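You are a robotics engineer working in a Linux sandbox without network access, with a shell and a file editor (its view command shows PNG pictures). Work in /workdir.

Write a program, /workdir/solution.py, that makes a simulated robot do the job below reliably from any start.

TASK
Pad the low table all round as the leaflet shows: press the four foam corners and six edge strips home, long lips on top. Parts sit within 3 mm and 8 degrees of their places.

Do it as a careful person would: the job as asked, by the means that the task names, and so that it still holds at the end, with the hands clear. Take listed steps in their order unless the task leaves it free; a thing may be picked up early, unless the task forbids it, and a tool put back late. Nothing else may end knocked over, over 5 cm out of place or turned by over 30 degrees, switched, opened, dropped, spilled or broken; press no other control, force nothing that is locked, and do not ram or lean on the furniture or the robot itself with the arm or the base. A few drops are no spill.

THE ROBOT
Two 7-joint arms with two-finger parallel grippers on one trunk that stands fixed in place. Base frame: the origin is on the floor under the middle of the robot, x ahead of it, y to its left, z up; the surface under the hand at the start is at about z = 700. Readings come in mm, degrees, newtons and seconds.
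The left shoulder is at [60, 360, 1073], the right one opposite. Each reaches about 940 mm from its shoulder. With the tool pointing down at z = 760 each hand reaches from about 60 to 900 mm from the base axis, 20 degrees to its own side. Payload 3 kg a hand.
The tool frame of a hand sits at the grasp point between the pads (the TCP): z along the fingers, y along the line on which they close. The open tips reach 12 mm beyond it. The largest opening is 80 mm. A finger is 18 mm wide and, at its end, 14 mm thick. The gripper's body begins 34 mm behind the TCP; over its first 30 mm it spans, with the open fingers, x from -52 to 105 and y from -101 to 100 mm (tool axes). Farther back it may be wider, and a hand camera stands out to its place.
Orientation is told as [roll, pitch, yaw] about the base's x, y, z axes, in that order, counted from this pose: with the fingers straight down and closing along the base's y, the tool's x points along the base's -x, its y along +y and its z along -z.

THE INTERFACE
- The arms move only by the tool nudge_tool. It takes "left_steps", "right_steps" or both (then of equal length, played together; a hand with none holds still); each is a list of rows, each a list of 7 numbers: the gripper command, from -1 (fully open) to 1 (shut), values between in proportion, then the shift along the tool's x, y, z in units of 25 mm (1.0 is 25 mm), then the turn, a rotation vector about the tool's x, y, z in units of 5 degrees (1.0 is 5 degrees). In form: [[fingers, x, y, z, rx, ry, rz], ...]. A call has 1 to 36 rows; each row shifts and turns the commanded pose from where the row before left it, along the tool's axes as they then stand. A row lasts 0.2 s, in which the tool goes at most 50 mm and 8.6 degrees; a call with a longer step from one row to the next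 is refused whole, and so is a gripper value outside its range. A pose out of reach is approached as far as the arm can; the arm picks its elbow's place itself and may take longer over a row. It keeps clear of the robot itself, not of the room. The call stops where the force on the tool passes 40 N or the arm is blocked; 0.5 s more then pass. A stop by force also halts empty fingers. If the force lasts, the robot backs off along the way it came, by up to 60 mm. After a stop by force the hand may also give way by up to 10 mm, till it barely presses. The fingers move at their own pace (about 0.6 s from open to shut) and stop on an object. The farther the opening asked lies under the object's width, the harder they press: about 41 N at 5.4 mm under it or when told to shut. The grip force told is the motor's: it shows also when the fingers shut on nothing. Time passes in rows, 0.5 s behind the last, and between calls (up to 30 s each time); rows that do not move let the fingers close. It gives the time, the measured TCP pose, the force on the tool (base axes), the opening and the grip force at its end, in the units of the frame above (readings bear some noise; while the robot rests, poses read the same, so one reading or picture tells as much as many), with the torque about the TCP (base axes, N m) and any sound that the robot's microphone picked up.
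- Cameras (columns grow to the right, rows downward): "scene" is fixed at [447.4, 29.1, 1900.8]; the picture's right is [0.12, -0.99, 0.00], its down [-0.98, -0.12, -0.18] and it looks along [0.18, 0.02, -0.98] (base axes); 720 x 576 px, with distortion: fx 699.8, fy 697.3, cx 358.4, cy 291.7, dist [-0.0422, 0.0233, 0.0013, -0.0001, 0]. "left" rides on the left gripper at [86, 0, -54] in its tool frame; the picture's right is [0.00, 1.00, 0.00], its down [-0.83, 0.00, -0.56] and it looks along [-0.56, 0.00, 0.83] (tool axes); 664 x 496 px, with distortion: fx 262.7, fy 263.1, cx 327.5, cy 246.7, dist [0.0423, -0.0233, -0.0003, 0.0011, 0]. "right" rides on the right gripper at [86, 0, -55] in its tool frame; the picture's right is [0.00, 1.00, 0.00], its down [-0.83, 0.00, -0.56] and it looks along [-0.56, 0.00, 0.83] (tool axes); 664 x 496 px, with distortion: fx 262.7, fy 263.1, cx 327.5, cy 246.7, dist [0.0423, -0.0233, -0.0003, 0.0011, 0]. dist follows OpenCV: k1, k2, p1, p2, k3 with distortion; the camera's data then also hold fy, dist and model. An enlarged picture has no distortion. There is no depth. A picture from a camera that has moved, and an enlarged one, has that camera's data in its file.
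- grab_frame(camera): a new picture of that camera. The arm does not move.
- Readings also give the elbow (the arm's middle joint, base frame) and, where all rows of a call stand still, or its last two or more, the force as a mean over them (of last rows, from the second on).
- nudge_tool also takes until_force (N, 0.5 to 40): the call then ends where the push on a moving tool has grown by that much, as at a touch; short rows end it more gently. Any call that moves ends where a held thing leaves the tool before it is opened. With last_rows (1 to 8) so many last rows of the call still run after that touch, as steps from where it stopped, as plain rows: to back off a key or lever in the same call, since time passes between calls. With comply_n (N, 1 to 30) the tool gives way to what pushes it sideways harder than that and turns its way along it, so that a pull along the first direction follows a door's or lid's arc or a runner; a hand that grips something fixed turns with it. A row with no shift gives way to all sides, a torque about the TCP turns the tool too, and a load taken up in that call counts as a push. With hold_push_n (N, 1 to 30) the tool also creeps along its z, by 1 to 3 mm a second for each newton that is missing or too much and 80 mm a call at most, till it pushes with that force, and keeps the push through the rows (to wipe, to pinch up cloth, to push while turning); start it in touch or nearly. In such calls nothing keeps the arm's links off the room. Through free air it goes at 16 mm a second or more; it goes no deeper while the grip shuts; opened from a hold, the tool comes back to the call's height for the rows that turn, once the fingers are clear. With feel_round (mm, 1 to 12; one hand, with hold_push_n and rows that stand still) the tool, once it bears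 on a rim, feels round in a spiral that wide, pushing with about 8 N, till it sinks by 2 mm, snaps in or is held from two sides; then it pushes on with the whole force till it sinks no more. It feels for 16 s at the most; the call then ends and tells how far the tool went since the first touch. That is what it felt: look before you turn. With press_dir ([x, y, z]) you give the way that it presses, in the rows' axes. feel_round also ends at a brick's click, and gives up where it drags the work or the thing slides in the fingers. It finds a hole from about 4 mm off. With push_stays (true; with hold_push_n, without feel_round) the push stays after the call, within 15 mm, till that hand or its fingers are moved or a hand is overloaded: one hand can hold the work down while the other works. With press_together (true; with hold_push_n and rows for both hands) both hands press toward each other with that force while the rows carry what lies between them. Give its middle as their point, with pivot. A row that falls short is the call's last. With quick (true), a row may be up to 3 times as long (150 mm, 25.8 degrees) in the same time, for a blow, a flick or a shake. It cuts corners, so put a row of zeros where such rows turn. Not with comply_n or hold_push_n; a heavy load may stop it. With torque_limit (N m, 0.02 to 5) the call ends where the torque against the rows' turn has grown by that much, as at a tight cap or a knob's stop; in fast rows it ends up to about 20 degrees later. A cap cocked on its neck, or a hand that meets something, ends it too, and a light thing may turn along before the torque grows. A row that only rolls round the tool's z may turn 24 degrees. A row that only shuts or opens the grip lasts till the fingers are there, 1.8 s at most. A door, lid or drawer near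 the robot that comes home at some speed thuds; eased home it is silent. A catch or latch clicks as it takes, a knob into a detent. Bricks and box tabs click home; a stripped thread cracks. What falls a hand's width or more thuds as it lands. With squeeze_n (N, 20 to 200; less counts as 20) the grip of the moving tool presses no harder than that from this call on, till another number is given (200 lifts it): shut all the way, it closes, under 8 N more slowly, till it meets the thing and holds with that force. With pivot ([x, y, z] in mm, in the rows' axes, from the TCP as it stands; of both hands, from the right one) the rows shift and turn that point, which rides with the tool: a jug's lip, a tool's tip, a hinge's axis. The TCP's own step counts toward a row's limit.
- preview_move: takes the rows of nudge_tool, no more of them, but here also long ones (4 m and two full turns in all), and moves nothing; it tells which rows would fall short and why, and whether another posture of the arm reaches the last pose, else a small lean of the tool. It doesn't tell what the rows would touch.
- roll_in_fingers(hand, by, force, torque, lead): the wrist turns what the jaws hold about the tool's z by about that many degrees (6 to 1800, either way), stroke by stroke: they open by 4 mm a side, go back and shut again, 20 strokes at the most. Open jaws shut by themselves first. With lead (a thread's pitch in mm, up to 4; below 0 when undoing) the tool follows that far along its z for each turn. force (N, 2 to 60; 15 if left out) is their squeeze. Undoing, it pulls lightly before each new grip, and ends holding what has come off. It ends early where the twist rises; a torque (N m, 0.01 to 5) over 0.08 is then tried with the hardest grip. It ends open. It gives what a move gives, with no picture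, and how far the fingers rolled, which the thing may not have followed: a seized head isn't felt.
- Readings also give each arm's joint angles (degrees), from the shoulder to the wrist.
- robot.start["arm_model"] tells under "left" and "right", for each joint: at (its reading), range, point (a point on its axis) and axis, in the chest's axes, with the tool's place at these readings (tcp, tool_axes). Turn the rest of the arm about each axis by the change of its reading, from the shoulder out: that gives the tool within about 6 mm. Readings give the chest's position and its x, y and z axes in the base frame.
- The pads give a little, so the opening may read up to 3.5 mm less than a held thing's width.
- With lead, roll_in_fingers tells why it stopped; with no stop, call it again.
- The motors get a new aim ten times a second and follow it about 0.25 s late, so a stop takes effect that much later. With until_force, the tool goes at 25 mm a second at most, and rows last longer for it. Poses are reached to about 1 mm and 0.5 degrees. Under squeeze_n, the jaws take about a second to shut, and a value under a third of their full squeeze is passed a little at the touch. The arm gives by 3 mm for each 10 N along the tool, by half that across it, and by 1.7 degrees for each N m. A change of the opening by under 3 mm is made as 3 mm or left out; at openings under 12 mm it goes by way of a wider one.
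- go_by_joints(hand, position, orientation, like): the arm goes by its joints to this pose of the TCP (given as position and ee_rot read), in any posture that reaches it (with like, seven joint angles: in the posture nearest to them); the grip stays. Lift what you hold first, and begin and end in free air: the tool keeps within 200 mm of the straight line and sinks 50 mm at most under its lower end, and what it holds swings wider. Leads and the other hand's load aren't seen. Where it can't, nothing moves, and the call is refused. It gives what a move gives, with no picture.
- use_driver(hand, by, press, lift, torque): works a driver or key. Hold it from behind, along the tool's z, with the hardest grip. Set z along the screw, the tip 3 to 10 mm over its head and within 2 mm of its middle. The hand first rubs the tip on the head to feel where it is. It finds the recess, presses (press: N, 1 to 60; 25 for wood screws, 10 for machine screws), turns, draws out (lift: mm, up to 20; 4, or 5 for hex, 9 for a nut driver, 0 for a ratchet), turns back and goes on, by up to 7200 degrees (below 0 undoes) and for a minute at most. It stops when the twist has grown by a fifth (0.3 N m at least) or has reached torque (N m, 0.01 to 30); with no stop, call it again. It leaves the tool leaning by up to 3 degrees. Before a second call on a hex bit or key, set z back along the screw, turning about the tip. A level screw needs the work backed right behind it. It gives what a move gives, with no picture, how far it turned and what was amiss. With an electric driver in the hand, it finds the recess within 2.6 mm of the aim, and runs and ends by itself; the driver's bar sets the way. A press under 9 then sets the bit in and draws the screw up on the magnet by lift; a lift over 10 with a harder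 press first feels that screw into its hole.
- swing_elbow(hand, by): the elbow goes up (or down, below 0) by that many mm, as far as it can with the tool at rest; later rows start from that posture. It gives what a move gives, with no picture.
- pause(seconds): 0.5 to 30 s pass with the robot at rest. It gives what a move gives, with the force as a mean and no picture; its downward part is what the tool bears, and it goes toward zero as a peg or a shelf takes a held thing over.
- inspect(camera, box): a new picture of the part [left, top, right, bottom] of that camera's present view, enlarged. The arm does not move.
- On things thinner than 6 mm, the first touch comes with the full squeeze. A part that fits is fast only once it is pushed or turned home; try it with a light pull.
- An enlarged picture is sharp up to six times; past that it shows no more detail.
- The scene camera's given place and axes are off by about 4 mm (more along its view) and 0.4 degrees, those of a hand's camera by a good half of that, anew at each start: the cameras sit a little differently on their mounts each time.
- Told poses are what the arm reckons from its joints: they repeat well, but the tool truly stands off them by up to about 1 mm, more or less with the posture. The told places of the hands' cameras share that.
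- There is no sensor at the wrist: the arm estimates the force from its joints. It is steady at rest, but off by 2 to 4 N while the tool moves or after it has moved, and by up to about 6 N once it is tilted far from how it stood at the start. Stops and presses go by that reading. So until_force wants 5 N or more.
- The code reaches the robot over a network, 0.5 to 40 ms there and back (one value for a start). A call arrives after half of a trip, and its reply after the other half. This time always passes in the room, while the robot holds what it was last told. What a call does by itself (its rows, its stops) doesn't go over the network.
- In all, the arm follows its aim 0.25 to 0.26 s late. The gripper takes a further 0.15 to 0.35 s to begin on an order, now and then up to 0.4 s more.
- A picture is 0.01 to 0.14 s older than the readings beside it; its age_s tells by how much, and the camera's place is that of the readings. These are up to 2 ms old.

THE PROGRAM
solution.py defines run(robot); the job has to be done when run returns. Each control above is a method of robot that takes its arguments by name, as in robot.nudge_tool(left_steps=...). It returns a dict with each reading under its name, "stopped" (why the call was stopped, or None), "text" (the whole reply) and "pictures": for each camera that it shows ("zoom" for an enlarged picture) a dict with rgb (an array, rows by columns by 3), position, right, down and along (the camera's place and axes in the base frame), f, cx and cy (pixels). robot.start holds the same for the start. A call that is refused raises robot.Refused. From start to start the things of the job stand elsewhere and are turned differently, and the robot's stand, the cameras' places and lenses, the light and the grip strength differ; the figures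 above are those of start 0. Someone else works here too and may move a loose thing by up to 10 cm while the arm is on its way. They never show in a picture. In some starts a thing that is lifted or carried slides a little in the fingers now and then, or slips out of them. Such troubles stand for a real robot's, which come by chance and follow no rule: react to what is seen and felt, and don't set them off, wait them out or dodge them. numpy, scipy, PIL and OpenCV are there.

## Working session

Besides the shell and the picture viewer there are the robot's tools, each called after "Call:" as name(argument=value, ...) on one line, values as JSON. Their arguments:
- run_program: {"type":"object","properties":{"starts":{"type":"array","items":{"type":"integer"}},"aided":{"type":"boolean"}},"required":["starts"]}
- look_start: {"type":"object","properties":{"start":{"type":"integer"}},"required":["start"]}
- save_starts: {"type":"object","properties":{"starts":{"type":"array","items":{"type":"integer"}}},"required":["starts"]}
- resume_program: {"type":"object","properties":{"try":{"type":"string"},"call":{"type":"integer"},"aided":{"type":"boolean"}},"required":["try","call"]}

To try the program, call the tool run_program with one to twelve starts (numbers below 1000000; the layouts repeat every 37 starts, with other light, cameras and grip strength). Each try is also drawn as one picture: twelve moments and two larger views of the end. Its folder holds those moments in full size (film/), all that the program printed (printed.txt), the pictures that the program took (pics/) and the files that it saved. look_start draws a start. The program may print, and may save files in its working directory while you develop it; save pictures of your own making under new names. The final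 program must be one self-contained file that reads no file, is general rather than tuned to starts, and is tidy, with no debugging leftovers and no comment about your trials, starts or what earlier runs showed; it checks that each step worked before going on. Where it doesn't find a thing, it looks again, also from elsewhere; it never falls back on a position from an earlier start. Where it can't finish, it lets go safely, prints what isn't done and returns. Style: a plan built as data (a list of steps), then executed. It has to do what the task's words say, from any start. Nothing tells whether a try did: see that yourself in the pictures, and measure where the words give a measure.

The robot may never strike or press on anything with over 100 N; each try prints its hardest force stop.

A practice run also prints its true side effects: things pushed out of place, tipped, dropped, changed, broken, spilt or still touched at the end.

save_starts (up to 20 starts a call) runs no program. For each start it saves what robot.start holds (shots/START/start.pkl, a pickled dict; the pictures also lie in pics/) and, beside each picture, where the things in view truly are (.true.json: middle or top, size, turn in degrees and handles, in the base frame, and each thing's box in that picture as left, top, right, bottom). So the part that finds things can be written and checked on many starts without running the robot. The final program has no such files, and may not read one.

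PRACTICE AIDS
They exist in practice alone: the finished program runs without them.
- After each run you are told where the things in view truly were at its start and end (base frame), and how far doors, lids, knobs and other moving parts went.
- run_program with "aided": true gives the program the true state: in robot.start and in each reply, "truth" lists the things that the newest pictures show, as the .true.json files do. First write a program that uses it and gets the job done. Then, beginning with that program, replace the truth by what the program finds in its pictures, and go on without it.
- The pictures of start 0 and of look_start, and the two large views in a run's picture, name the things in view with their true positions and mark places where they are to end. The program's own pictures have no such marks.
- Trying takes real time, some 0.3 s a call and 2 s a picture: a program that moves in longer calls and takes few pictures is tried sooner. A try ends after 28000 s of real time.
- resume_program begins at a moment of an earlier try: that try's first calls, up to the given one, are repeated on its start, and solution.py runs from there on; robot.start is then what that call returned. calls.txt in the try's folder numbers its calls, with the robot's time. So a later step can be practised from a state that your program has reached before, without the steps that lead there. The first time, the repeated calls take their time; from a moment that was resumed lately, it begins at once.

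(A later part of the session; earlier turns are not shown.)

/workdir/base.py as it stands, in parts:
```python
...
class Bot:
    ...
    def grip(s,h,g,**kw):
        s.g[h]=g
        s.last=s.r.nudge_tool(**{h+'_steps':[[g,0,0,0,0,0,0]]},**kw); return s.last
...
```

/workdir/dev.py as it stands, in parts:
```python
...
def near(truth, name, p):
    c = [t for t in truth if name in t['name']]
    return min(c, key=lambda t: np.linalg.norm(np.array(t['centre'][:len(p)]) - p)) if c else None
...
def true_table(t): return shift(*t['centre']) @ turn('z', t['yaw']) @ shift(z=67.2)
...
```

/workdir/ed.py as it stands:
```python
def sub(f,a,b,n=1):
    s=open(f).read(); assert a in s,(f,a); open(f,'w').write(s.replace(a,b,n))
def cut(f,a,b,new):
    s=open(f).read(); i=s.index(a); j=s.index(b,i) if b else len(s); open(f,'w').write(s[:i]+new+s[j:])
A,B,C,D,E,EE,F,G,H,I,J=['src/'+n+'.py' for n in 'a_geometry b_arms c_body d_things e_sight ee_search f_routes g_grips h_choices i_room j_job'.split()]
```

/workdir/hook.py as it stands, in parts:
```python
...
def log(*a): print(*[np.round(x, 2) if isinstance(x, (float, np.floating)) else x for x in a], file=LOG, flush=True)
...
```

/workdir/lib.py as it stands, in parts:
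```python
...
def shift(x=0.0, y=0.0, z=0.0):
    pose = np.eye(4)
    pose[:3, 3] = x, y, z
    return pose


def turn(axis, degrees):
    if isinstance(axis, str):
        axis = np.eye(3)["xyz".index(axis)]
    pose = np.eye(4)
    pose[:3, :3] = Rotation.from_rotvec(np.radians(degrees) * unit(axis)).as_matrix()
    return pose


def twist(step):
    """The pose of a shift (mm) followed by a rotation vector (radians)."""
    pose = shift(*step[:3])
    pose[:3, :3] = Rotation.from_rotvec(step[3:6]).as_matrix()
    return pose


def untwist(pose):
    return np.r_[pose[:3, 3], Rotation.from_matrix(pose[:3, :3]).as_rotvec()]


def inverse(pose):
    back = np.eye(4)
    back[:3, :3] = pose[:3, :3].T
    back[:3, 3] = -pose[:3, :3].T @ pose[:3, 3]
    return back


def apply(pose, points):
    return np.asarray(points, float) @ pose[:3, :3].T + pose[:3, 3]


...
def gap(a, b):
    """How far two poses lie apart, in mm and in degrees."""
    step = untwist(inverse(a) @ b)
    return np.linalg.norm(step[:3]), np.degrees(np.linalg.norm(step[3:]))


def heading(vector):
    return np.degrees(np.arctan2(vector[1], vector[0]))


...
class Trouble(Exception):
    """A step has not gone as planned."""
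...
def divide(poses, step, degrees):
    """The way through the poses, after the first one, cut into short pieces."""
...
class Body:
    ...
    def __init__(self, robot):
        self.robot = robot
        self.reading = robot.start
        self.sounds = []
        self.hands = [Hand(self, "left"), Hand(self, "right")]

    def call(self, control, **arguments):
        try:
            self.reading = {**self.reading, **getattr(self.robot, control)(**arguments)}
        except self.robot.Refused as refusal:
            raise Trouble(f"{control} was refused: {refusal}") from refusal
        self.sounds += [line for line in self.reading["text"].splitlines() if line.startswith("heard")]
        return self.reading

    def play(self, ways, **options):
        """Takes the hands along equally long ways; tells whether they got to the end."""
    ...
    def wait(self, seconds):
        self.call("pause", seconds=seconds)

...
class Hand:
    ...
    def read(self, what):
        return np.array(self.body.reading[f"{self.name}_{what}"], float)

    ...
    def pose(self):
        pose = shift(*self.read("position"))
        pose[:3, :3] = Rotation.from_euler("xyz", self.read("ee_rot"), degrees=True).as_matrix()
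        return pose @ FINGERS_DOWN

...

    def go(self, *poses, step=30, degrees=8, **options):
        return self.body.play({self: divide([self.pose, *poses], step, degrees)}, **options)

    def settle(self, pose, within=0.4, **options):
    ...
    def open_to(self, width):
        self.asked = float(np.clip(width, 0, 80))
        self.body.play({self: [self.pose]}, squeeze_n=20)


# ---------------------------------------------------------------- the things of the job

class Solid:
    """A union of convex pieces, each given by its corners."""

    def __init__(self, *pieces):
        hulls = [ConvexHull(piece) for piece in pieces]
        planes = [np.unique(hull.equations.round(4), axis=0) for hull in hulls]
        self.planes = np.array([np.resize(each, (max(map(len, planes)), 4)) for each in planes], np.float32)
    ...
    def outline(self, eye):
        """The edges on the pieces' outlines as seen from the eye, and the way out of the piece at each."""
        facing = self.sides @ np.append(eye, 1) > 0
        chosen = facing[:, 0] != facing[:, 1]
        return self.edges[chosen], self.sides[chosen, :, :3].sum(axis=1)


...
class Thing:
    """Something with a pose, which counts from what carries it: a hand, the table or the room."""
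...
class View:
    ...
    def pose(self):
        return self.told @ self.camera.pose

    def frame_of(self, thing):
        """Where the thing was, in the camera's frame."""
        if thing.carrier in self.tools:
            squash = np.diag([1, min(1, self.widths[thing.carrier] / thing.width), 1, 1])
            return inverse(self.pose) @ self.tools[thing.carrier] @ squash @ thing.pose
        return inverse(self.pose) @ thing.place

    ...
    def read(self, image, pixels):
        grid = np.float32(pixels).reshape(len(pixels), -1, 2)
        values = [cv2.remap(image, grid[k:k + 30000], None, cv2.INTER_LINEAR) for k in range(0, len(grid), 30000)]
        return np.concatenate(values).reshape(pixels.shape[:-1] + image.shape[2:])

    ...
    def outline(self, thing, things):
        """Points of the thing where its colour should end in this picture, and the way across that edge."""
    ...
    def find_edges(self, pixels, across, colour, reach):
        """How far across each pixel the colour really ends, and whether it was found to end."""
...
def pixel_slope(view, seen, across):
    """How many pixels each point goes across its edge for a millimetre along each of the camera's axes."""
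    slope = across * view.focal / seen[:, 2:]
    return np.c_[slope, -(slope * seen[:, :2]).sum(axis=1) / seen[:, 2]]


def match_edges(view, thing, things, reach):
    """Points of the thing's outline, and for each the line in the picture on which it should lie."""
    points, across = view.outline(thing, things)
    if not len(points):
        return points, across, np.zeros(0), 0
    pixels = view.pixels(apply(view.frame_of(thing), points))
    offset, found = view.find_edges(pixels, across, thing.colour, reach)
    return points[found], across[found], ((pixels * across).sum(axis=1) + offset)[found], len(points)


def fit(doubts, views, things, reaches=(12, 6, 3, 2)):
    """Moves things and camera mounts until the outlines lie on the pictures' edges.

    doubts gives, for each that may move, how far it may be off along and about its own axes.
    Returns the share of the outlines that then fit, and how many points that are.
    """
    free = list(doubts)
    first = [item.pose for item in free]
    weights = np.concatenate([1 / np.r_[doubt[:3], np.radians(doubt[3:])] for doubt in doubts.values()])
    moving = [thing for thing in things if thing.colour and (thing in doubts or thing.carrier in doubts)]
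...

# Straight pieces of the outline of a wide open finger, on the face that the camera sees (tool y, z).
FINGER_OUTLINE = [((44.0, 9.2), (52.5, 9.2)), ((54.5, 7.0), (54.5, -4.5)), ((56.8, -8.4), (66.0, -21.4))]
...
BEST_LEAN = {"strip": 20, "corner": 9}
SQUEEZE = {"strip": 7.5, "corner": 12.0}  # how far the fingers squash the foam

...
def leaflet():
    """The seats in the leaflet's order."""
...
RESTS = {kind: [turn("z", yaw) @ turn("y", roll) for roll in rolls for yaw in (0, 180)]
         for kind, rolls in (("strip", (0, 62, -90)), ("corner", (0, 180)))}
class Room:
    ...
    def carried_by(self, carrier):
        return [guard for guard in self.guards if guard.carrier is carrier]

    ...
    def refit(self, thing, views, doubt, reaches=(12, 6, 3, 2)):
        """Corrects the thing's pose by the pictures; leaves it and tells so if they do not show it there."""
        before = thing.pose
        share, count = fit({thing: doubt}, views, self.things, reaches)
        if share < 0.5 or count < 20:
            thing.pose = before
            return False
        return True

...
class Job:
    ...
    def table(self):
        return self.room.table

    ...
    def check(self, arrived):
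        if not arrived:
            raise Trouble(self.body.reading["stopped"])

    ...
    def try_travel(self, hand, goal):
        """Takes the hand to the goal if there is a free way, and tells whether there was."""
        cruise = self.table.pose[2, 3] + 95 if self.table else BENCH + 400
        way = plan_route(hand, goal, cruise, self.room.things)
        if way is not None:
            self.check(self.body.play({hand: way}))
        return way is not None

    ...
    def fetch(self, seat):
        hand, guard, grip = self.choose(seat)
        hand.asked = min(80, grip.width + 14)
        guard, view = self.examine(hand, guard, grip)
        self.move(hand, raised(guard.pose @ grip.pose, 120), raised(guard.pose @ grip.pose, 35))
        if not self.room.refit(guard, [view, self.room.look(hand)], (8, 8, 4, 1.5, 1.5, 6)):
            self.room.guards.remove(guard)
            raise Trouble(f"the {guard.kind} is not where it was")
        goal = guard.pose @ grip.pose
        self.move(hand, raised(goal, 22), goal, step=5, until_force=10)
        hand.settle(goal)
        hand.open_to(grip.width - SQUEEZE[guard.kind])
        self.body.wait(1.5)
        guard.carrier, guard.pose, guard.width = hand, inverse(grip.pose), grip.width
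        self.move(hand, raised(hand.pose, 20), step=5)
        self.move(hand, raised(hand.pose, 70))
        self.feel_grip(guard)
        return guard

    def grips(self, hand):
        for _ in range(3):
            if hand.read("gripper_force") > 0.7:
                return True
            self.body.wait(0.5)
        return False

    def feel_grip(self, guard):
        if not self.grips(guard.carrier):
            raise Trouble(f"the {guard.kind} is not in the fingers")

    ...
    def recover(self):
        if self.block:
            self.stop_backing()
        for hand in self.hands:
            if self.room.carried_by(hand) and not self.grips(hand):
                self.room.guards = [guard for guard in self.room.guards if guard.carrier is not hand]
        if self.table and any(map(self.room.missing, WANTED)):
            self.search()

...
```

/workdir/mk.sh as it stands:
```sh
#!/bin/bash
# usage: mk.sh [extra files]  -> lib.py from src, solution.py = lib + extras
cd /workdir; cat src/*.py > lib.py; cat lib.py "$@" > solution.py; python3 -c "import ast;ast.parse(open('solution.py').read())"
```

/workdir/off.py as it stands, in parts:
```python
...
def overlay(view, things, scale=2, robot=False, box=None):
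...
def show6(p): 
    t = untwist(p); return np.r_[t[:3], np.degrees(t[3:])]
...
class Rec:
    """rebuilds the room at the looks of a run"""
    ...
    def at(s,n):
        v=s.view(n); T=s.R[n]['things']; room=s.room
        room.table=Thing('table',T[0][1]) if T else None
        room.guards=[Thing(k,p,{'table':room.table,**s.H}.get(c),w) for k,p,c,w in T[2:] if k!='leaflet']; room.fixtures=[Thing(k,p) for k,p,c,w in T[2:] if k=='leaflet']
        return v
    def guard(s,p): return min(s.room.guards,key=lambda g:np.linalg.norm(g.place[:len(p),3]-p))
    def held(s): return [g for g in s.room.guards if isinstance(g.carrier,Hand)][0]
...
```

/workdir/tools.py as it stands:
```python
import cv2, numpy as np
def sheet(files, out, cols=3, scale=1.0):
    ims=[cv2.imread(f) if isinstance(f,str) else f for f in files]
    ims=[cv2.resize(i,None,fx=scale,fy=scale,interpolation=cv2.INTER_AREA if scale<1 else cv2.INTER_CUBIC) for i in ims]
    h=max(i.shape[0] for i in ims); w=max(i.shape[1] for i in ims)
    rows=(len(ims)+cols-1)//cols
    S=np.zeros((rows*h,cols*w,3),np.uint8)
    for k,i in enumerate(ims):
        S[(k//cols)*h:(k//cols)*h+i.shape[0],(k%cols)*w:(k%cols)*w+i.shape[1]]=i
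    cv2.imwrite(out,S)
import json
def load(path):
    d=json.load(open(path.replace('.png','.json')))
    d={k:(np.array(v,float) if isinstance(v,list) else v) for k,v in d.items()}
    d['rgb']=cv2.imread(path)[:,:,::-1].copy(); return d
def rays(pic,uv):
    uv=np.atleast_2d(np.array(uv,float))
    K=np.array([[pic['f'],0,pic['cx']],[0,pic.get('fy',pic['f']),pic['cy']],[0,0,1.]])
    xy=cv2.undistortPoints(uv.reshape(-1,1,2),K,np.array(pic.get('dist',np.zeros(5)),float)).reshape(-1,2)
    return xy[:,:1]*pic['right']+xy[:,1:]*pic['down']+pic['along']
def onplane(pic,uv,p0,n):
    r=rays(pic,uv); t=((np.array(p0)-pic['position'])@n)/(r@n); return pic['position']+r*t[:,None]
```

```bash
cd /workdir; cat > t26.py <<'EOF'
from off import *
np.set_printoptions(precision=2,suppress=True,linewidth=200)
R=Rec('runs/027_start22'); ims=[]
for n in (375,377,379,381,202,443):
    v=R.at(n); hand=v.owner
    g=min(R.room.carried_by(None),key=lambda g:np.linalg.norm(g.pose[:2,3]-((661,365) if 370<n<390 else (733,-305) if n==202 else (660,-305))))
    R.room.guards.remove(g); level=shift(*g.pose[:3,3])@turn('z',heading(g.pose[:,1])-90); out=[]
    for rest in RESTS['strip']:
        t=Thing('strip',level@rest); s,c=fit({t:(12,12,12,4,4,12)},[v],R.room.things+[t],(8,4,2)); out.append((round(s,2),c))
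    print(n,show6(g.pose),show6(hand.pose),out)
    R.room.guards.append(g); ims.append(overlay(v,[g],1))
cv2.imwrite('pics/a.png',np.vstack([np.hstack(ims[:3]),np.hstack(ims[3:])]))
EOF
python3 t26.py
```

```text
375 [ 660.97  366.09  733.45    2.33    0.1  -177.86] [ 659.6   437.1   883.5  -118.66 -123.76   12.47] [(0.82, 73), (0.99, 83), (0.82, 68), (0.83, 67), (0.81, 69), (0.81, 69)]
377 [660.8  365.12 732.44  -0.54  -0.53   1.99] [ 660.7   295.9   881.3  -122.34  117.68  -14.25] [(0.82, 73), (0.84, 67), (0.79, 67), (0.81, 65), (0.78, 60), (0.79, 66)]
379 [ 661.28  363.19  736.96    2.09   -1.72 -178.2 ] [ 661.3   433.5   886.8  -120.05 -123.35   14.34] [(0.86, 74), (1.0, 82), (0.82, 67), (0.72, 59), (0.84, 74), (0.8, 70)]
381 [660.95 365.16 732.11  -0.55  -0.58   2.04] [ 661.1   296.    881.3  -122.27  118.13  -14.74] [(0.85, 74), (0.83, 65), (0.82, 68), (0.81, 69), (0.75, 62), (0.72, 63)]
202 [ 732.89 -304.88  731.51    0.37   -0.28    1.86] [ 728.2  -235.4   882.    118.58  122.36   13.94] [(0.98, 93), (0.82, 71), (0.81, 72), (0.86, 74), (0.77, 69), (0.79, 74)]
443 [ 659.88 -305.53  732.37   -0.58   -0.6    -3.45] [ 651.7  -375.1   878.9  -113.22  119.88  -22.5 ] [(0.98, 91), (0.78, 71), (0.84, 71), (0.87, 77), (0.77, 71), (0.78, 73)]
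```

View /workdir/pics/a.png

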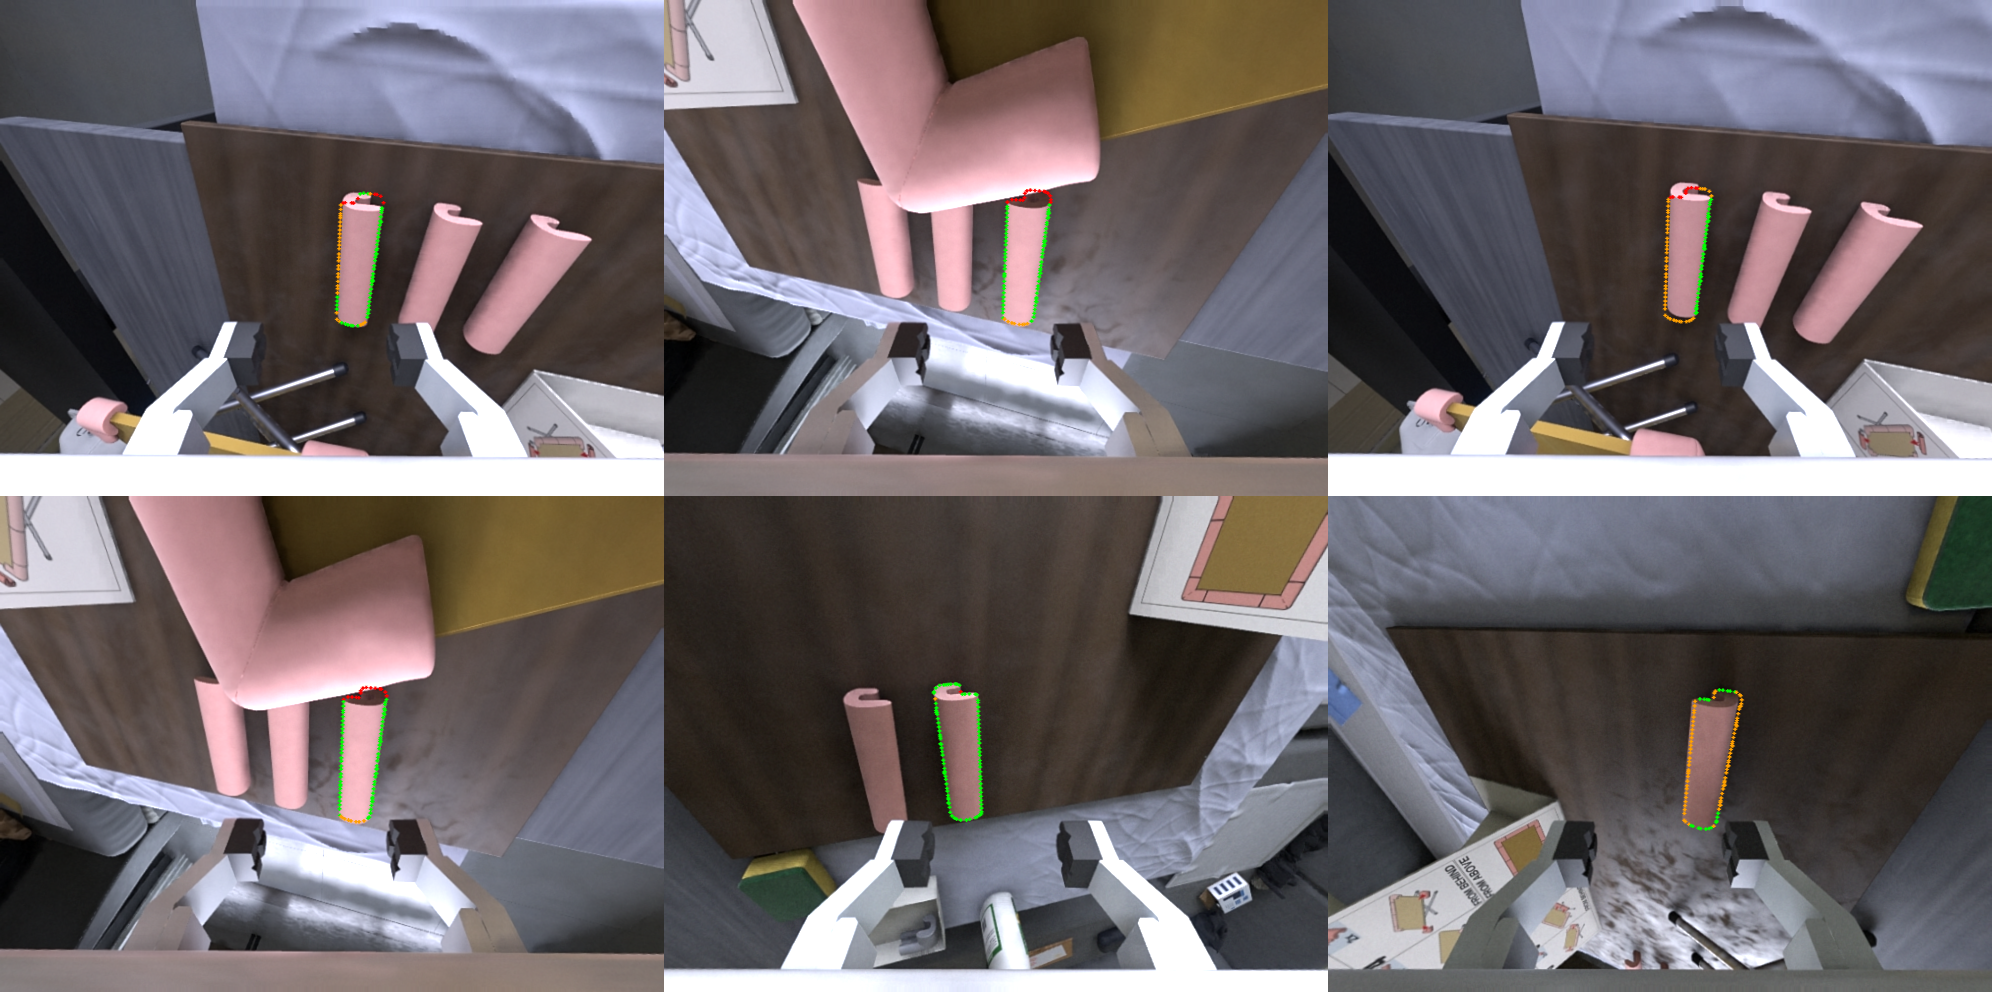

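```bash
cd /workdir; sed -n '/#501 t=616/,$p' runs/027_start22/log.txt | sed 's/the commanded pose is now the measured one//;s/  */ /g' | cut -c1-330 | head -70
```

```text
#501 t=616 pad one strip of the second long side
#501 t=616 park right
 #502 choose left [732.4 365.9 732.4] grip 3
 #504 examine err [-0.8 0.8 2.5] dyaw 0.1 tilt 0.7/90 1.0 0.85 0.82 0.85 0.77 0.8
 #506 fit strip None ok 1.00 208 moved [ 0.3 -0.7 -0.4 -0.2 -0.4 -0.1] err [-0.6 0.1 2. ] dyaw 0.0 tilt 1.0/90 
 #517 stopped in row 13 (left hand): the held thing left the tool; [] [0.3, -0.1, -0.4] [1.5, -2.1, -0.2]
 TROUBLE in take_places stopped in row 13 (left hand): the held thing left the tool; 
 TROUBLE in pad stopped in row 13 (left hand): the held thing left the tool; 
#517 t=643 recover
#517 t=643 pad one strip of the second long side
 #521 fit strip left ok 0.98 125 moved [-1.8 -1.4 -1.9 -0. -4.6 0.1] err [-1.7 -0.4 1.7] dyaw 0.1 tilt 6.2/95 open 29.8 2.4N
 #521 fit table None ok 0.79 507 moved [ 0.3 -0.2 -0.8 0.2 0.2 0.4] err [ 0.5 -0.9 1.1] dyaw 0.2 tilt 3.0/3 
 #527 take_places block 2 [ 0.9 -1.8 -0.3] err [ 0.5 -0.9 1.1] dyaw 0.2 tilt 3.0/3
 #529 fit strip left ok 0.78 104 moved [0.6 0.1 0.2 0.2 0.8 0. ] err [-0.7 -0.6 2.8] dyaw -0.2 tilt 3.0/91 open 29.8 2.1N
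 #529 fit table None ok 0.79 389 moved [-0.4 1.5 1.1 -0. -0.3 -0.2] err [0.6 0.5 2.1] dyaw 0.0 tilt 3.4/3 
 #531 fit strip left ok 0.80 109 moved [-0.3 0.1 0.1 -0.1 -0.6 -0.1] err [-1.5 -1. 2. ] dyaw 0.0 tilt 3.3/91 open 29.8 2.0N
 #531 fit table None ok 0.76 492 moved [-0.4 1.6 1.1 -0.1 -0.4 -0.2] err [0.5 0.6 2.1] dyaw -0.0 tilt 3.4/3 
 #534 fit strip left ok 0.93 124 moved [-0.2 -0.6 -0.1 0. -0.7 0. ] err [-1.1 -0.5 2.9] dyaw -0.0 tilt 3.7/91 open 33.3 10.5N
 #534 fit table None ok 0.72 552 moved [-0.4 1.7 1.2 -0.1 -0.4 -0.2] err [0.5 0.7 2.2] dyaw 0.0 tilt 3.4/3 
 #539 fit strip left ok 0.99 115 moved [ 0.1 0.2 -0.3 0.1 -0.2 0. ] err [-1.3 -0.7 2. ] dyaw 0.1 tilt 3.5/91 open 33.3 10.7N
 #539 fit table None ok 0.73 620 moved [-0.4 1.7 1.2 -0. -0.4 -0.2] err [0.5 0.7 2.3] dyaw 0.0 tilt 3.4/3 
 #542 rest_on_top dz -0.81 [-1.4 0.6 3.3]
 #543 stopped in row 7 (left hand): the held thing left the tool; ['heard: thud'] [1.3, 0.8, 2.3] [2.5, -2.3, -0.3]
 #557 push_home False past 10.19 F -4.13 [-0.5 4.2 0.4] hold [ 2.6 -2.5 -0.3] curve -8:1 -7:0 -5:-0 -4:-1 -3:-0 -1:-1 -0:-0 2:-0 3:-0 4:-0 6:0 7:-0 8:2 9:3 10:4
 TROUBLE in pad the strip has not snapped on
#558 t=686 recover
#563 t=691 search
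 #567 fit table None ok 0.86 458 moved [ 0.2 -1.7 -0.5 0.8 0.5 -0.3] err [0.9 1.9 1.8] dyaw -0.3 tilt 2.9/3 
#567 t=702 pad one strip of the second long side
 #567 choose left [805.1 365.3 732.1] grip 12
 #569 examine err [-0.7 1.4 0.8] dyaw -0.0 tilt 1.0/90 0.91 0.81 0.83 0.86 0.75 0.74
 #571 fit strip None ok 0.97 210 moved [-0.5 -0.2 0.9 0.4 0.1 -0. ] err [-1.2 1.3 1.7] dyaw -0.0 tilt 0.7/90 
 #577 stopped in row 1 (left hand): the held thing left the tool; [] [-0.5, -0.3, 1.9] [2.1, -2.4, 0.5]
 TROUBLE in pad stopped in row 1 (left hand): the held thing left the tool; 
#577 t=719 recover
#577 t=719 pad one strip of the second long side
 #581 fit strip left ok 0.73 82 moved [-1.5 -1.7 -1.7 0.4 -1.3 -0.1] err [-0.7 0.8 -0.9] dyaw -0.4 tilt 3.3/88 open 30.7 2.8N
 #581 fit table None ok 0.76 446 moved [ 0.1 -1.4 0.1 -0.1 -0.4 -0.1] err [1.4 0.3 1.9] dyaw -0.5 tilt 3.3/3 
 #587 take_places block 2 [1.9 0.3 0. ] err [1.4 0.3 1.9] dyaw -0.5 tilt 3.3/3
 #589 fit strip left ok 0.75 79 moved [-0.3 -0.1 0. -0. 0.1 -0.1] err [-1.1 0.8 -0.5] dyaw -0.5 tilt 3.3/88 open 30.7 2.6N
 #589 fit table None ok 0.71 283 moved [ 2.7 1.9 0.2 -0.3 0.4 -0.5] err [3.5 1.8 2.1] dyaw -1.0 tilt 2.8/3 
 #595 fit strip left ok 0.64 69 moved [ 0.3 0.1 -0. 0.2 -0.1 0. ] err [-0.8 1.1 -0.8] dyaw -0.0 tilt 3.0/88 open 30.7 2.6N
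 #595 fit table None ok 0.73 396 moved [ 2.2 1.7 -0.1 -0.5 0.3 -0.2] err [3.2 1.4 1.8] dyaw -0.7 tilt 2.9/3 
 #601 fit strip left ok 0.73 85 moved [-0.5 0.1 2.2 0.8 1.8 0.4] err [-1.7 1.4 1.6] dyaw -0.1 tilt 3.7/89 open 35.8 14.9N
 #601 fit table None ok 0.72 471 moved [ 2.2 1.8 -0. -0.6 0.3 -0.3] err [3.2 1.4 1.9] dyaw -0.8 tilt 2.9/3 
 #607 fit strip left ok 0.70 78 moved [ 0.4 0.2 -0.1 3.4 -0.4 2.3] err [-0.8 0.4 0.5] dyaw -0.6 tilt 6.4/94 open 35.8 15.0N
 #607 fit table None ok 0.64 488 moved [ 2.5 1.4 -0.2 -0.7 0.4 -0.6] err [2.8 2.2 1.8] dyaw -0.0 tilt 2.9/3 
 #610 rest_on_top dz -0.81 [-3.6 -4.1 4.1]
 #611 stopped in row 4 (left hand): the force on the tool changed by as much as was asked; the commanded pose now li [] [2.0, 0.5, 0.5] [1.6, -2.3, -0.5]
 #635 push_home False past 5.23 F -34.41 [-8.6 33.4 2.5] hold [ 8.9 -28.3 3.4] curve -16:-8 -16:-6 -15:-4 -14:-2 -13:-1 -12:-0 -11:0 -11:2 -10:4 -9:5 -8:6 -7:7 -6:8 -4:10/-0.0 -4:11/0.0 -2:12/-0.1 -2:15/-0.2 -1:16/-0.1 0:18/-0.0 1:19/-0.0 2:22/-0.0 3:23/-0.0 3:24/0.0 5:26/0.1 5:27/0.1
 TROUBLE in pad the strip has not snapped on
#636 t=786 recover
#638 t=788 pad one strip of the second long side
 #642 fit strip left ok 0.65 71 moved [ 0.4 3.4 -0.2 -5.6 -0.6 -4.5] err [-2.7 1.9 1.7] dyaw -0.4 tilt 2.8/114 open 32.6 8.0N
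 #642 fit table None ok 0.81 463 moved [-2.2 -0.9 -0. 0.5 -0.4 -0.6] err [0.5 0.1 1.8] dyaw 0.4 tilt 3.3/3 
 #648 take_places block 2 [ 1.6 -0.3 0.9] err [0.5 0.1 1.8] dyaw 0.4 tilt 3.3/3
 #650 fit strip left ok 0.79 78 moved [-0.1 -0.1 -0. -0.3 0.2 -0. ] err [-3. 1.8 1.4] dyaw 0.1 tilt 3.1/112 open 32.6 7.5N
 #650 fit table None ok 0.74 297 moved [ 1.7 1.3 -0.3 -0.4 0.3 -0.2] err [1.8 1. 1.5] dyaw 0.1 tilt 2.9/3 
 #654 fit strip left ok 0.71 71 moved [-0.4 -0.1 0.1 0.1 0.4 0. ] err [-3.1 1.4 1.5] dyaw 0.2 tilt 3.0/113 open 32.6 7.4N
 #654 fit table None ok 0.64 357 moved [ 2. 1.5 -0.2 -0.5 0.2 -0.1] err [2.2 1. 1.6] dyaw 0.3 tilt 3.0/3 
 #660 fit strip left ok 0.74 80 moved [-0. 0. -0. -0. 0.2 -0. ] err [-3. 1.6 1.3] dyaw 0.3 tilt 3.1/114 open 32.6 7.5N
 #660 fit table None ok 0.59 394 moved [ 2. 1.6 0.1 -0.5 0.2 -0.2] err [2.2 1.1 1.9] dyaw 0.2 tilt 3.0/3 
 #666 fit strip left ok 0.86 67 moved [ 0.5 0.5 -0.7 -0.3 -0.6 1.7] err [-2.7 0.4 1.8] dyaw -1.6 tilt 3.0/114 open 33.3 9.0N
 #666 fit table None FAIL 0.46 367 moved [0. 0. 0. 0. 0. 0.] err [0.1 2.3 1.8] dyaw 0.4 tilt 3.3/3 
 TROUBLE in pad the table has moved
```

```bash
cd /workdir; cat > t27.py <<'EOF'
from off import *
import sys
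R=Rec(sys.argv[1]); ims=[]
ns=[n for n in R.R if int(sys.argv[2])<=n<=int(sys.argv[3])]; print(ns)
for n in ns[-6:]:
    v=R.at(n); ims.append(overlay(v,R.room.things,1))
while len(ims)%3: ims.append(ims[0]*0)
cv2.imwrite('pics/a.png',np.vstack([np.hstack(ims[k:k+3]) for k in range(0,len(ims),3)]))
EOF
python3 t27.py runs/027_start22 580 630
```

```text
[580, 581, 589, 595, 601, 607]
```

View /workdir/pics/a.png

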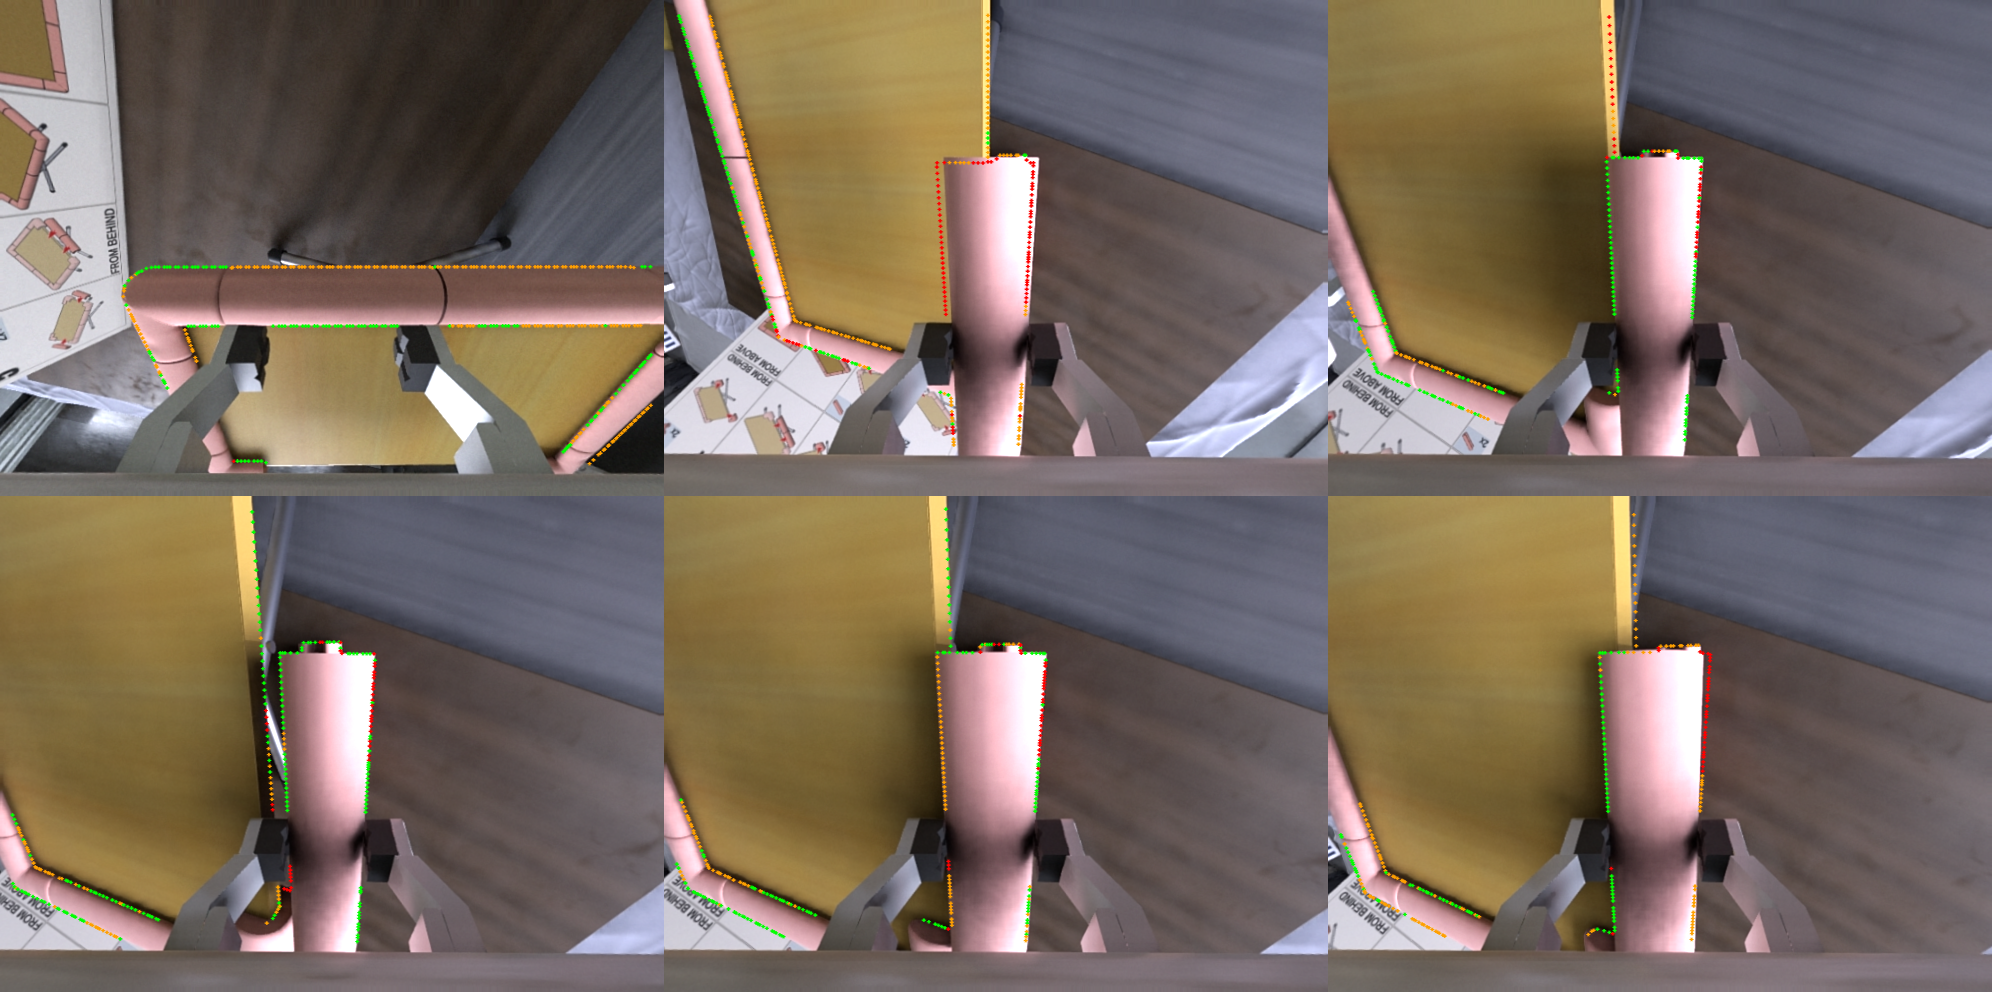

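```bash
cd /workdir; cp -r src src_027; cat > e1.py <<'EOF'
from ed import *
sub(G,'SQUEEZE = {"strip": 7.5, "corner": 12.0}','SQUEEZE = {"strip": 11.0, "corner": 20.0}')
# spurious stops
sub(C,'''        self.sounds = []
''','''        self.sounds = []
        self.last_stop = None
''')
sub(C,'''        return self.reading

    def play''','''        self.last_stop = self.reading["stopped"] or self.last_stop
        return self.reading

    def play''')
sub(C,'''    def go(self, *poses, step=30, degrees=8, **options):
        return self.body.play({self: divide([self.pose, *poses], step, degrees)}, **options)
''','''    def grips(self):
        """Whether the fingers feel something; squashed foam lets the force flicker, so it is read more than once."""
        for _ in range(3):
            if self.read("gripper_force") > 0.9:
                return True
            self.body.wait(0.5)
        return False

    def follow(self, way, **options):
        """Goes along the way, and on after a stop for a load that has only stirred in the fingers."""
        for _ in range(5):
            if self.body.play({self: way}, **options):
                return True
            if "left the tool" not in self.body.last_stop or not self.grips():
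                break
            reached = int(np.argmin([sum(gap(self.pose, pose)) for pose in way]))
            way = divide([self.pose, way[reached]], 20, 6) + way[reached + 1:]
        return False

    def go(self, *poses, step=30, **options):
        return self.follow(divide([self.pose, *poses], step, 8), **options)
''')
sub(C,'''        self.body.play({self: [self.pose]}, squeeze_n=20)
''','''        self.body.play({self: [self.pose]}, squeeze_n=20)

    def squeeze_to(self, width):
        """Shuts the fingers and waits until the foam has given way."""
        self.open_to(width)
        for _ in range(6):
            before = self.opening
            self.body.wait(0.5)
            if abs(self.opening - before) < 0.3 and self.opening < width + 4:
                break
''')
sub(J,'raise Trouble(self.body.reading["stopped"])','raise Trouble(self.body.last_stop)')
sub(J,'self.check(self.body.play({hand: way}))','self.check(hand.follow(way))')
sub(J,'''        hand.open_to(grip.width - SQUEEZE[guard.kind])
        self.body.wait(1.5)
''','''        hand.squeeze_to(grip.width - SQUEEZE[guard.kind])
''')
cut(J,'    def grips(self, hand):','    def feel_grip','')
sub(J,'self.grips(guard.carrier)','guard.carrier.grips()')
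sub(J,'not self.grips(hand)','not hand.grips()')
# focus weights
cut(E,'def match_edges','# Straight pieces','''def match_edges(view, thing, things, reach, focus):
    """Points of the thing's outline, for each the line in the picture on which it should lie, and how much it counts."""
    points, across = view.outline(thing, things)
    if not len(points):
        return points, across, np.zeros(0), np.zeros(0), 0
    pixels = view.pixels(apply(view.frame_of(thing), points))
    offset, found = view.find_edges(pixels, across, thing.colour, reach)
    counts = np.ones(len(points))
    if focus is not None:
        counts /= 1 + (np.linalg.norm(apply(thing.place, points) - focus, axis=1) / 115) ** 4
    return points[found], across[found], ((pixels * across).sum(axis=1) + offset)[found], counts[found], counts.sum()


def fit(doubts, views, things, reaches=(12, 6, 3, 2), focus=None):
    """Moves things and camera mounts until the outlines lie on the pictures' edges, above all near the focus.

    doubts gives, for each that may move, how far it may be off along and about its own axes.
    Returns the share of the outlines that then fit, and how many points that are.
    """
    free = list(doubts)
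    first = [item.pose for item in free]
    weights = np.concatenate([1 / np.r_[doubt[:3], np.radians(doubt[3:])] for doubt in doubts.values()])
    moving = [thing for thing in things if thing.colour and (thing in doubts or thing.carrier in doubts)]
    for reach in reaches:
        edges = [(view, thing, *match_edges(view, thing, things, reach, focus)) for view in views for thing in moving]
        for _ in range(3):
            rows = [np.diag(weights)]
            errors = [weights * np.concatenate([untwist(inverse(a) @ item.pose) for a, item in zip(first, free)])]
            good = 0
            for view, thing, points, across, lines, counts, _ in edges:
                seen = apply(view.frame_of(thing), points)
                error = (view.pixels(seen) * across).sum(axis=1) - lines
                slope = pixel_slope(view, seen, across)
                row = np.zeros((len(points), len(weights)))
                for k, item in enumerate(free):
                    if item in (thing, thing.carrier, view.camera):
                        frame, sign = (shift(), -1) if item is view.camera else (view.frame_of(item), 1)
                        local = sign * slope @ frame[:3, :3]
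                        row[:, 6 * k:6 * k + 6] = np.c_[local, np.cross(apply(inverse(frame), seen), local)]
                trust = 0.5 * counts / np.sqrt(1 + (3 * error / reach) ** 2)
                rows.append(row * trust[:, None])
                errors.append(error * trust)
                good += counts @ (np.abs(error) < np.maximum(1.2, 0.7 * view.focal[0] / seen[:, 2]))
            step = np.linalg.lstsq(np.vstack(rows), -np.concatenate(errors), rcond=None)[0]
            for k, item in enumerate(free):
                item.pose = item.pose @ twist(step[6 * k:6 * k + 6])
    return good / max(sum(each[-1] for each in edges), 1), int(good)


''')
sub(I,'reaches=(12, 6, 3, 2)):\n        """Corrects','reaches=(12, 6, 3, 2), focus=None):\n        """Corrects')
sub(I,'self.things, reaches)','self.things, reaches, focus)')
EOF
python3 e1.py; ./mk.sh hook.py; cat dev.py; cat > t28.py <<'EOF'
from off import *
import sys,re
np.set_printoptions(precision=1,suppress=True,linewidth=200)
run=sys.argv[1]; R=Rec(run); seats=leaflet(); ns=list(R.R)
starts=[int(m) for m in re.findall(r'#(\d+) take_places',open(run+'/log.txt').read())]
for s0 in starts:
    k=max(i for i,n in enumerate(ns) if n<s0); grp=ns[k:k+5]
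    if len(grp)<5: continue
    R.at(grp[1]); before=R.room.table.pose
    views=[R.view(n) for n in grp[:-1]]+[R.at(grp[-1])]
    if not [g for g in R.room.guards if isinstance(g.carrier,Hand)]: continue
    g=R.held(); T=R.room.table; seat=min(seats,key=lambda s:np.linalg.norm((s.at(T)-g.place)[:3,3]))
    tr=true_table(near(R.R[grp[-1]]['reading']['truth'],'table',[600,0]))
    if tr[:3,0]@before[:3,0]<0: tr=tr@turn('z',180)
    out=[]
    for focus in ('none',None,seat.at(T)[:3,3]):
        T.pose=before
        r=fit({T:(4,4,1.5,.5,.5,1.5)},views,R.room.things,focus=focus) if not isinstance(focus,str) else (0,0)
        e=(seat.at(T)-tr@seat.pose)[:3,3]@seat.at(T)[:3,:3]
        out+= [e, show6(inverse(before@seat.pose)@seat.at(T))[3:],round(r[0],2),'|']
    print(s0,seats.index(seat),'cam side',np.sign(g.carrier.pose[:3,0]@seat.at(T)[:3,1]),*out)
EOF
python3 t28.py runs/027_start22
```

```text
# ---- dev helpers
import pickle
np.set_printoptions(precision=1, suppress=True, linewidth=200)
LOG = None
def log(*a):
    global LOG
    LOG = LOG or open('log.txt', 'w')
    print(*[np.round(x, 2) if isinstance(x, (float, np.floating)) else x for x in a], file=LOG, flush=True)
def near(truth, name, p):
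    c = [t for t in truth if name in t['name']]
    return min(c, key=lambda t: np.linalg.norm(np.array(t['centre'][:len(p)]) - p)) if c else None
def brief(t): return None if t is None else (t['centre'], t.get('yaw'), t.get('tilt'))
def true_part(t):
    a = t['yaw'] + 90 if 'corner' in t['name'] else (t['yaw'] + 180) % 180 - 90
    return shift(*t['centre']) @ turn('z', a)
def true_table(t): return shift(*t['centre']) @ turn('z', t['yaw']) @ shift(z=67.2)
def xgrasp(kind, tau, flip, w, h, leg=1):
    G = turn('y', -tau) @ turn('z', -90 * flip) @ FINGERS_DOWN
    c = turn('y', -tau)[:3, 0]; z = G[:3, 2]
    mid = np.array([0, 0, 5.]); k = (h - (mid[2] + w / 2 * c[2])) / z[2]
    G = shift(*(mid + (k - 12) * z)) @ G
    if kind == 'strip': return G
    return shift(-37.7) @ turn('z', 45 * leg) @ shift(33, -20 * leg) @ G
SHOTS = []
def shot(b, hand, tag, **more):
    pic = b.call('grab_frame', camera=hand.name if hasattr(hand, 'name') else hand)['pictures']
    r = b.reading
    SHOTS.append(dict(tag=tag, cam=list(pic)[0], reading={k: v for k, v in r.items() if k != 'pictures'}, **more))
    pickle.dump(SHOTS, open('shots.pkl', 'wb'))
    return list(pic.values())[0]
def stop(b): return (b.reading['stopped'] or '')[:60], b.sounds[-2:]
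def xtravel(hand, goal, cruise=980, other=None):
    for way in routes(hand, goal, cruise):
        J = follow(hand.arm, way, hand.joints)
        if J is None: continue
        o = hand.body.other(hand)
        if room_between(hand.arm, J, o.arm, o.joints).min() < 12: continue
        if not hand.body.play({hand: way}): raise Trouble(hand.body.reading['stopped'])
        return
    raise Trouble('no route')
def xhome(hand):
    xtravel(hand, shift(480, 420 * hand.arm.side, 1080) @ turn('z', -65 * hand.arm.side) @ FINGERS_DOWN)
def xhold(holder, pusher, T, seat, poses):
    J, c = pusher.arm.reach(poses)
    cand = []
    for x in (-120, -80, -40, 0, 40, 80, 120):
        for yaw in range(0, 360, 30):
            for lean in (0, 12, 24):
                p = apply(T, (x, 0, 5.8))
                cand.append((shift(*p) @ turn('z', yaw) @ turn('y', lean) @ FINGERS_DOWN @ shift(z=-12), abs(np.cross(p - seat[:3, 3], seat[:3, 0])[2]), lean))
    H, ch = holder.arm.reach([c[0] for c in cand])
    room = room_between(holder.arm, H, pusher.arm, J)
    cost = ch + np.array([(c[1] / 40) ** 2 + (c[2] / 30) ** 2 for c in cand]) + (np.maximum(60 - room, 0) / 30) ** 2
    k = np.argmin(cost); log('hold', apply(inverse(T), cand[k][0][:3, 3]), 'off', cand[k][1], 'lean', cand[k][2], 'room', room[k])
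    return cand[k][0]
def xpress(holder, H, force=28):
    holder.asked = 0
    xtravel(holder, raised(H, 40)); holder.go(raised(H, 12)); f0 = holder.force
    holder.go(raised(H, -20), step=5, until_force=8)
    for _ in range(4):
        missing = force - (holder.force - f0)[2]
        if missing < 3: break
        holder.go(raised(holder.pose, -missing * 0.25), step=3)
    log('held', holder.force - f0, holder.pose[:3, 3], H[:3, 3])
def xrel(b, kind, seat_in_table):
    tb = near(b.reading['truth'], 'table', [600, 0]); T = true_table(tb); S = T @ seat_in_table
    t = near(b.reading['truth'], kind, S[:3, 3])
    return apply(inverse(S), t['centre']), t['yaw'], t['tilt'], 'T', brief(tb)
def zoom(b, hand, P, half=60):
    cam = hand.pose @ shift(86, 0, -54) @ turn('y', -34) @ turn('z', 90)
    q = apply(inverse(cam), P); u, v = 329 + 262 * q[0] / q[2], 247 + 262 * q[1] / q[2]
    u = np.clip(u, half, 664 - half); v = np.clip(v, half * .75, 496 - half * .75)
    b.call('inspect', camera=hand.name, box=[int(u - half), int(v - half * .75), int(u + half), int(v + half * .75)])

ARM_MODEL = {'left': {'at': [6.41, -5.38, 4.72, 115.33, 0.48, 70.02, 10.96], 'range': [[-164.0, 164.0], [-99.0, 99.0], [-164.0, 164.0], [6.0, 174.0], [-164.0, 164.0], [-33.0, 179.0], [-209.0, 119.0]], 'point': [[60.0, 360.0, 0.0], [60.0, 360.0, 0.0], [30.6, 363.3, 314.6], [111.2, 347.4, 322.3], [493.0, 272.9, 268.7], [493.0, 272.9, 268.7], [579.4, 256.1, 161.7]], 'axis': [[0.0, 0.0, -1.0], [0.1116, 0.9938, 0.0], [0.0931, -0.0105, -0.9956], [0.1927, 0.9812, 0.0077], [-0.9227, 0.1785, 0.3416], [0.1899, 0.9818, -0.0002], [0.0, 0.0002, 1.0]], 'slides': [0.0, 0.0, 0.0, 0.0, 0.0, 0.0, 0.0], 'tcp': [579.4, 256.1, 61.7], 'tool_axes': [[-1.0, -0.0002, 0.0], [-0.0002, 1.0, -0.0002], [0.0, -0.0002, -1.0]]}, 'right':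 {'at': [1.54, -5.35, 2.44, 117.15, 0.15, 68.14, 3.88], 'range': [[-164.0, 164.0], [-99.0, 99.0], [-164.0, 164.0], [6.0, 174.0], [-164.0, 164.0], [-33.0, 179.0], [-209.0, 119.0]], 'point': [[60.0, -360.0, 0.0], [60.0, -360.0, 0.0], [30.5, -360.8, 314.6], [112.5, -355.1, 322.3], [498.8, -328.6, 256.3], [498.8, -328.6, 256.3], [586.7, -322.7, 149.4]], 'axis': [[0.0, 0.0, 1.0], [-0.0268, 0.9996, 0.0], [-0.0932, -0.0025, 0.9956], [-0.0692, 0.9976, -0.004], [0.9264, 0.0627, -0.3714], [-0.0682, 0.9977, -0.0016], [0.0011, -0.0015, -1.0]], 'slides': [0.0, 0.0, 0.0, 0.0, 0.0, 0.0, 0.0], 'tcp': [586.8, -322.9, 49.4], 'tool_axes': [[-1.0, -0.0005, -0.0011], [-0.0005, 1.0, -0.0015], [0.0011, -0.0015, -1.0]]}}
def looking(eye, yaw, pitch):
    return shift(*eye) @ turn('z', yaw) @ turn('y', pitch) @ FINGERS_DOWN @ shift(-86, 0, 54)
33 0 cam side 1.0 [ 2.2  0.8 10.7] [0. 0. 0.] 0 | [ 2.2  1.5 11.8] [-0.5  0.   0.3] 0.84 | [ 2.2  1.5 11.8] [-0.4  0.   0.3] 0.79 |
98 1 cam side -1.0 [-1.3  4.2 -8.6] [0. 0. 0.] 0 | [-1.5  4.6 -8.6] [ 0.2 -0.1 -0.4] 0.88 | [-1.2  4.7 -8.4] [ 0.3 -0.1 -0.6] 0.87 |
168 2 cam side 1.0 [-0.6  2.7  4.2] [0. 0. 0.] 0 | [-0.4  2.6  4.9] [-0.2  0.2  0.3] 0.82 | [-0.4  0.8  4.6] [-0.   0.1  0.3] 0.86 |
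220 3 cam side 1.0 [-0.9  4.2 -1.8] [0. 0. 0.] 0 | [-0.8  4.2 -2.6] [ 0.2 -0.3 -0.1] 0.89 | [-1.   4.1 -2.5] [ 0.2 -0.2 -0.2] 0.93 |
270 4 cam side -1.0 [ 1.7 -4.4 13.8] [0. 0. 0.] 0 | [ 1.3 -3.3 12.3] [ 0.1 -0.3 -0.3] 0.92 | [ 1.3 -3.4 12.5] [-0.  -0.2 -0.3] 0.93 |
330 5 cam side -1.0 [-1.4 -4.2 -5. ] [0. 0. 0.] 0 | [-2.8 -3.9 -7.4] [-0.  -0.5 -0.1] 0.81 | [-2.7 -4.  -7.3] [-0.1 -0.4  0.1] 0.77 |
402 6 cam side -1.0 [ 3.  -2.2 12.6] [0. 0. 0.] 0 | [ 2.7 -2.  12.7] [0.1 0.3 0.3] 0.74 | [ 2.8 -2.  12.8] [0.2 0.1 0.3] 0.84 |
462 7 cam side -1.0 [-4.7  0.8 -8.1] [0. 0. 0.] 0 | [-3.4  1.2 -9.1] [ 0.1 -0.1 -0.3] 0.89 | [-4.   1.2 -9.2] [-0.  -0.2  0. ] 0.91 |
527 8 cam side 1.0 [ 0.3 -3.3  4.2] [0. 0. 0.] 0 | [-1.1 -3.3  5.7] [ 0.4 -0.  -0.2] 0.73 | [-1.1 -3.3  5.6] [ 0.4  0.2 -0.2] 0.82 |
587 8 cam side -1.0 [-1.9 -4.1  6.7] [0. 0. 0.] 0 | [-2.5 -0.4  4.8] [-0.3 -0.7 -0.6] 0.64 | [-4.1 -4.3  6.4] [ 0.1 -0.2  0.1] 0.67 |
648 8 cam side -1.0 [-2.4 -4.3  6.4] [0. 0. 0.] 0 | [-3.4 -1.9  5.2] [-0.2 -0.6 -0.3] 0.47 | [-4.4 -4.1  5.9] [ 0.2 -0.2  0.2] 0.55 |
```

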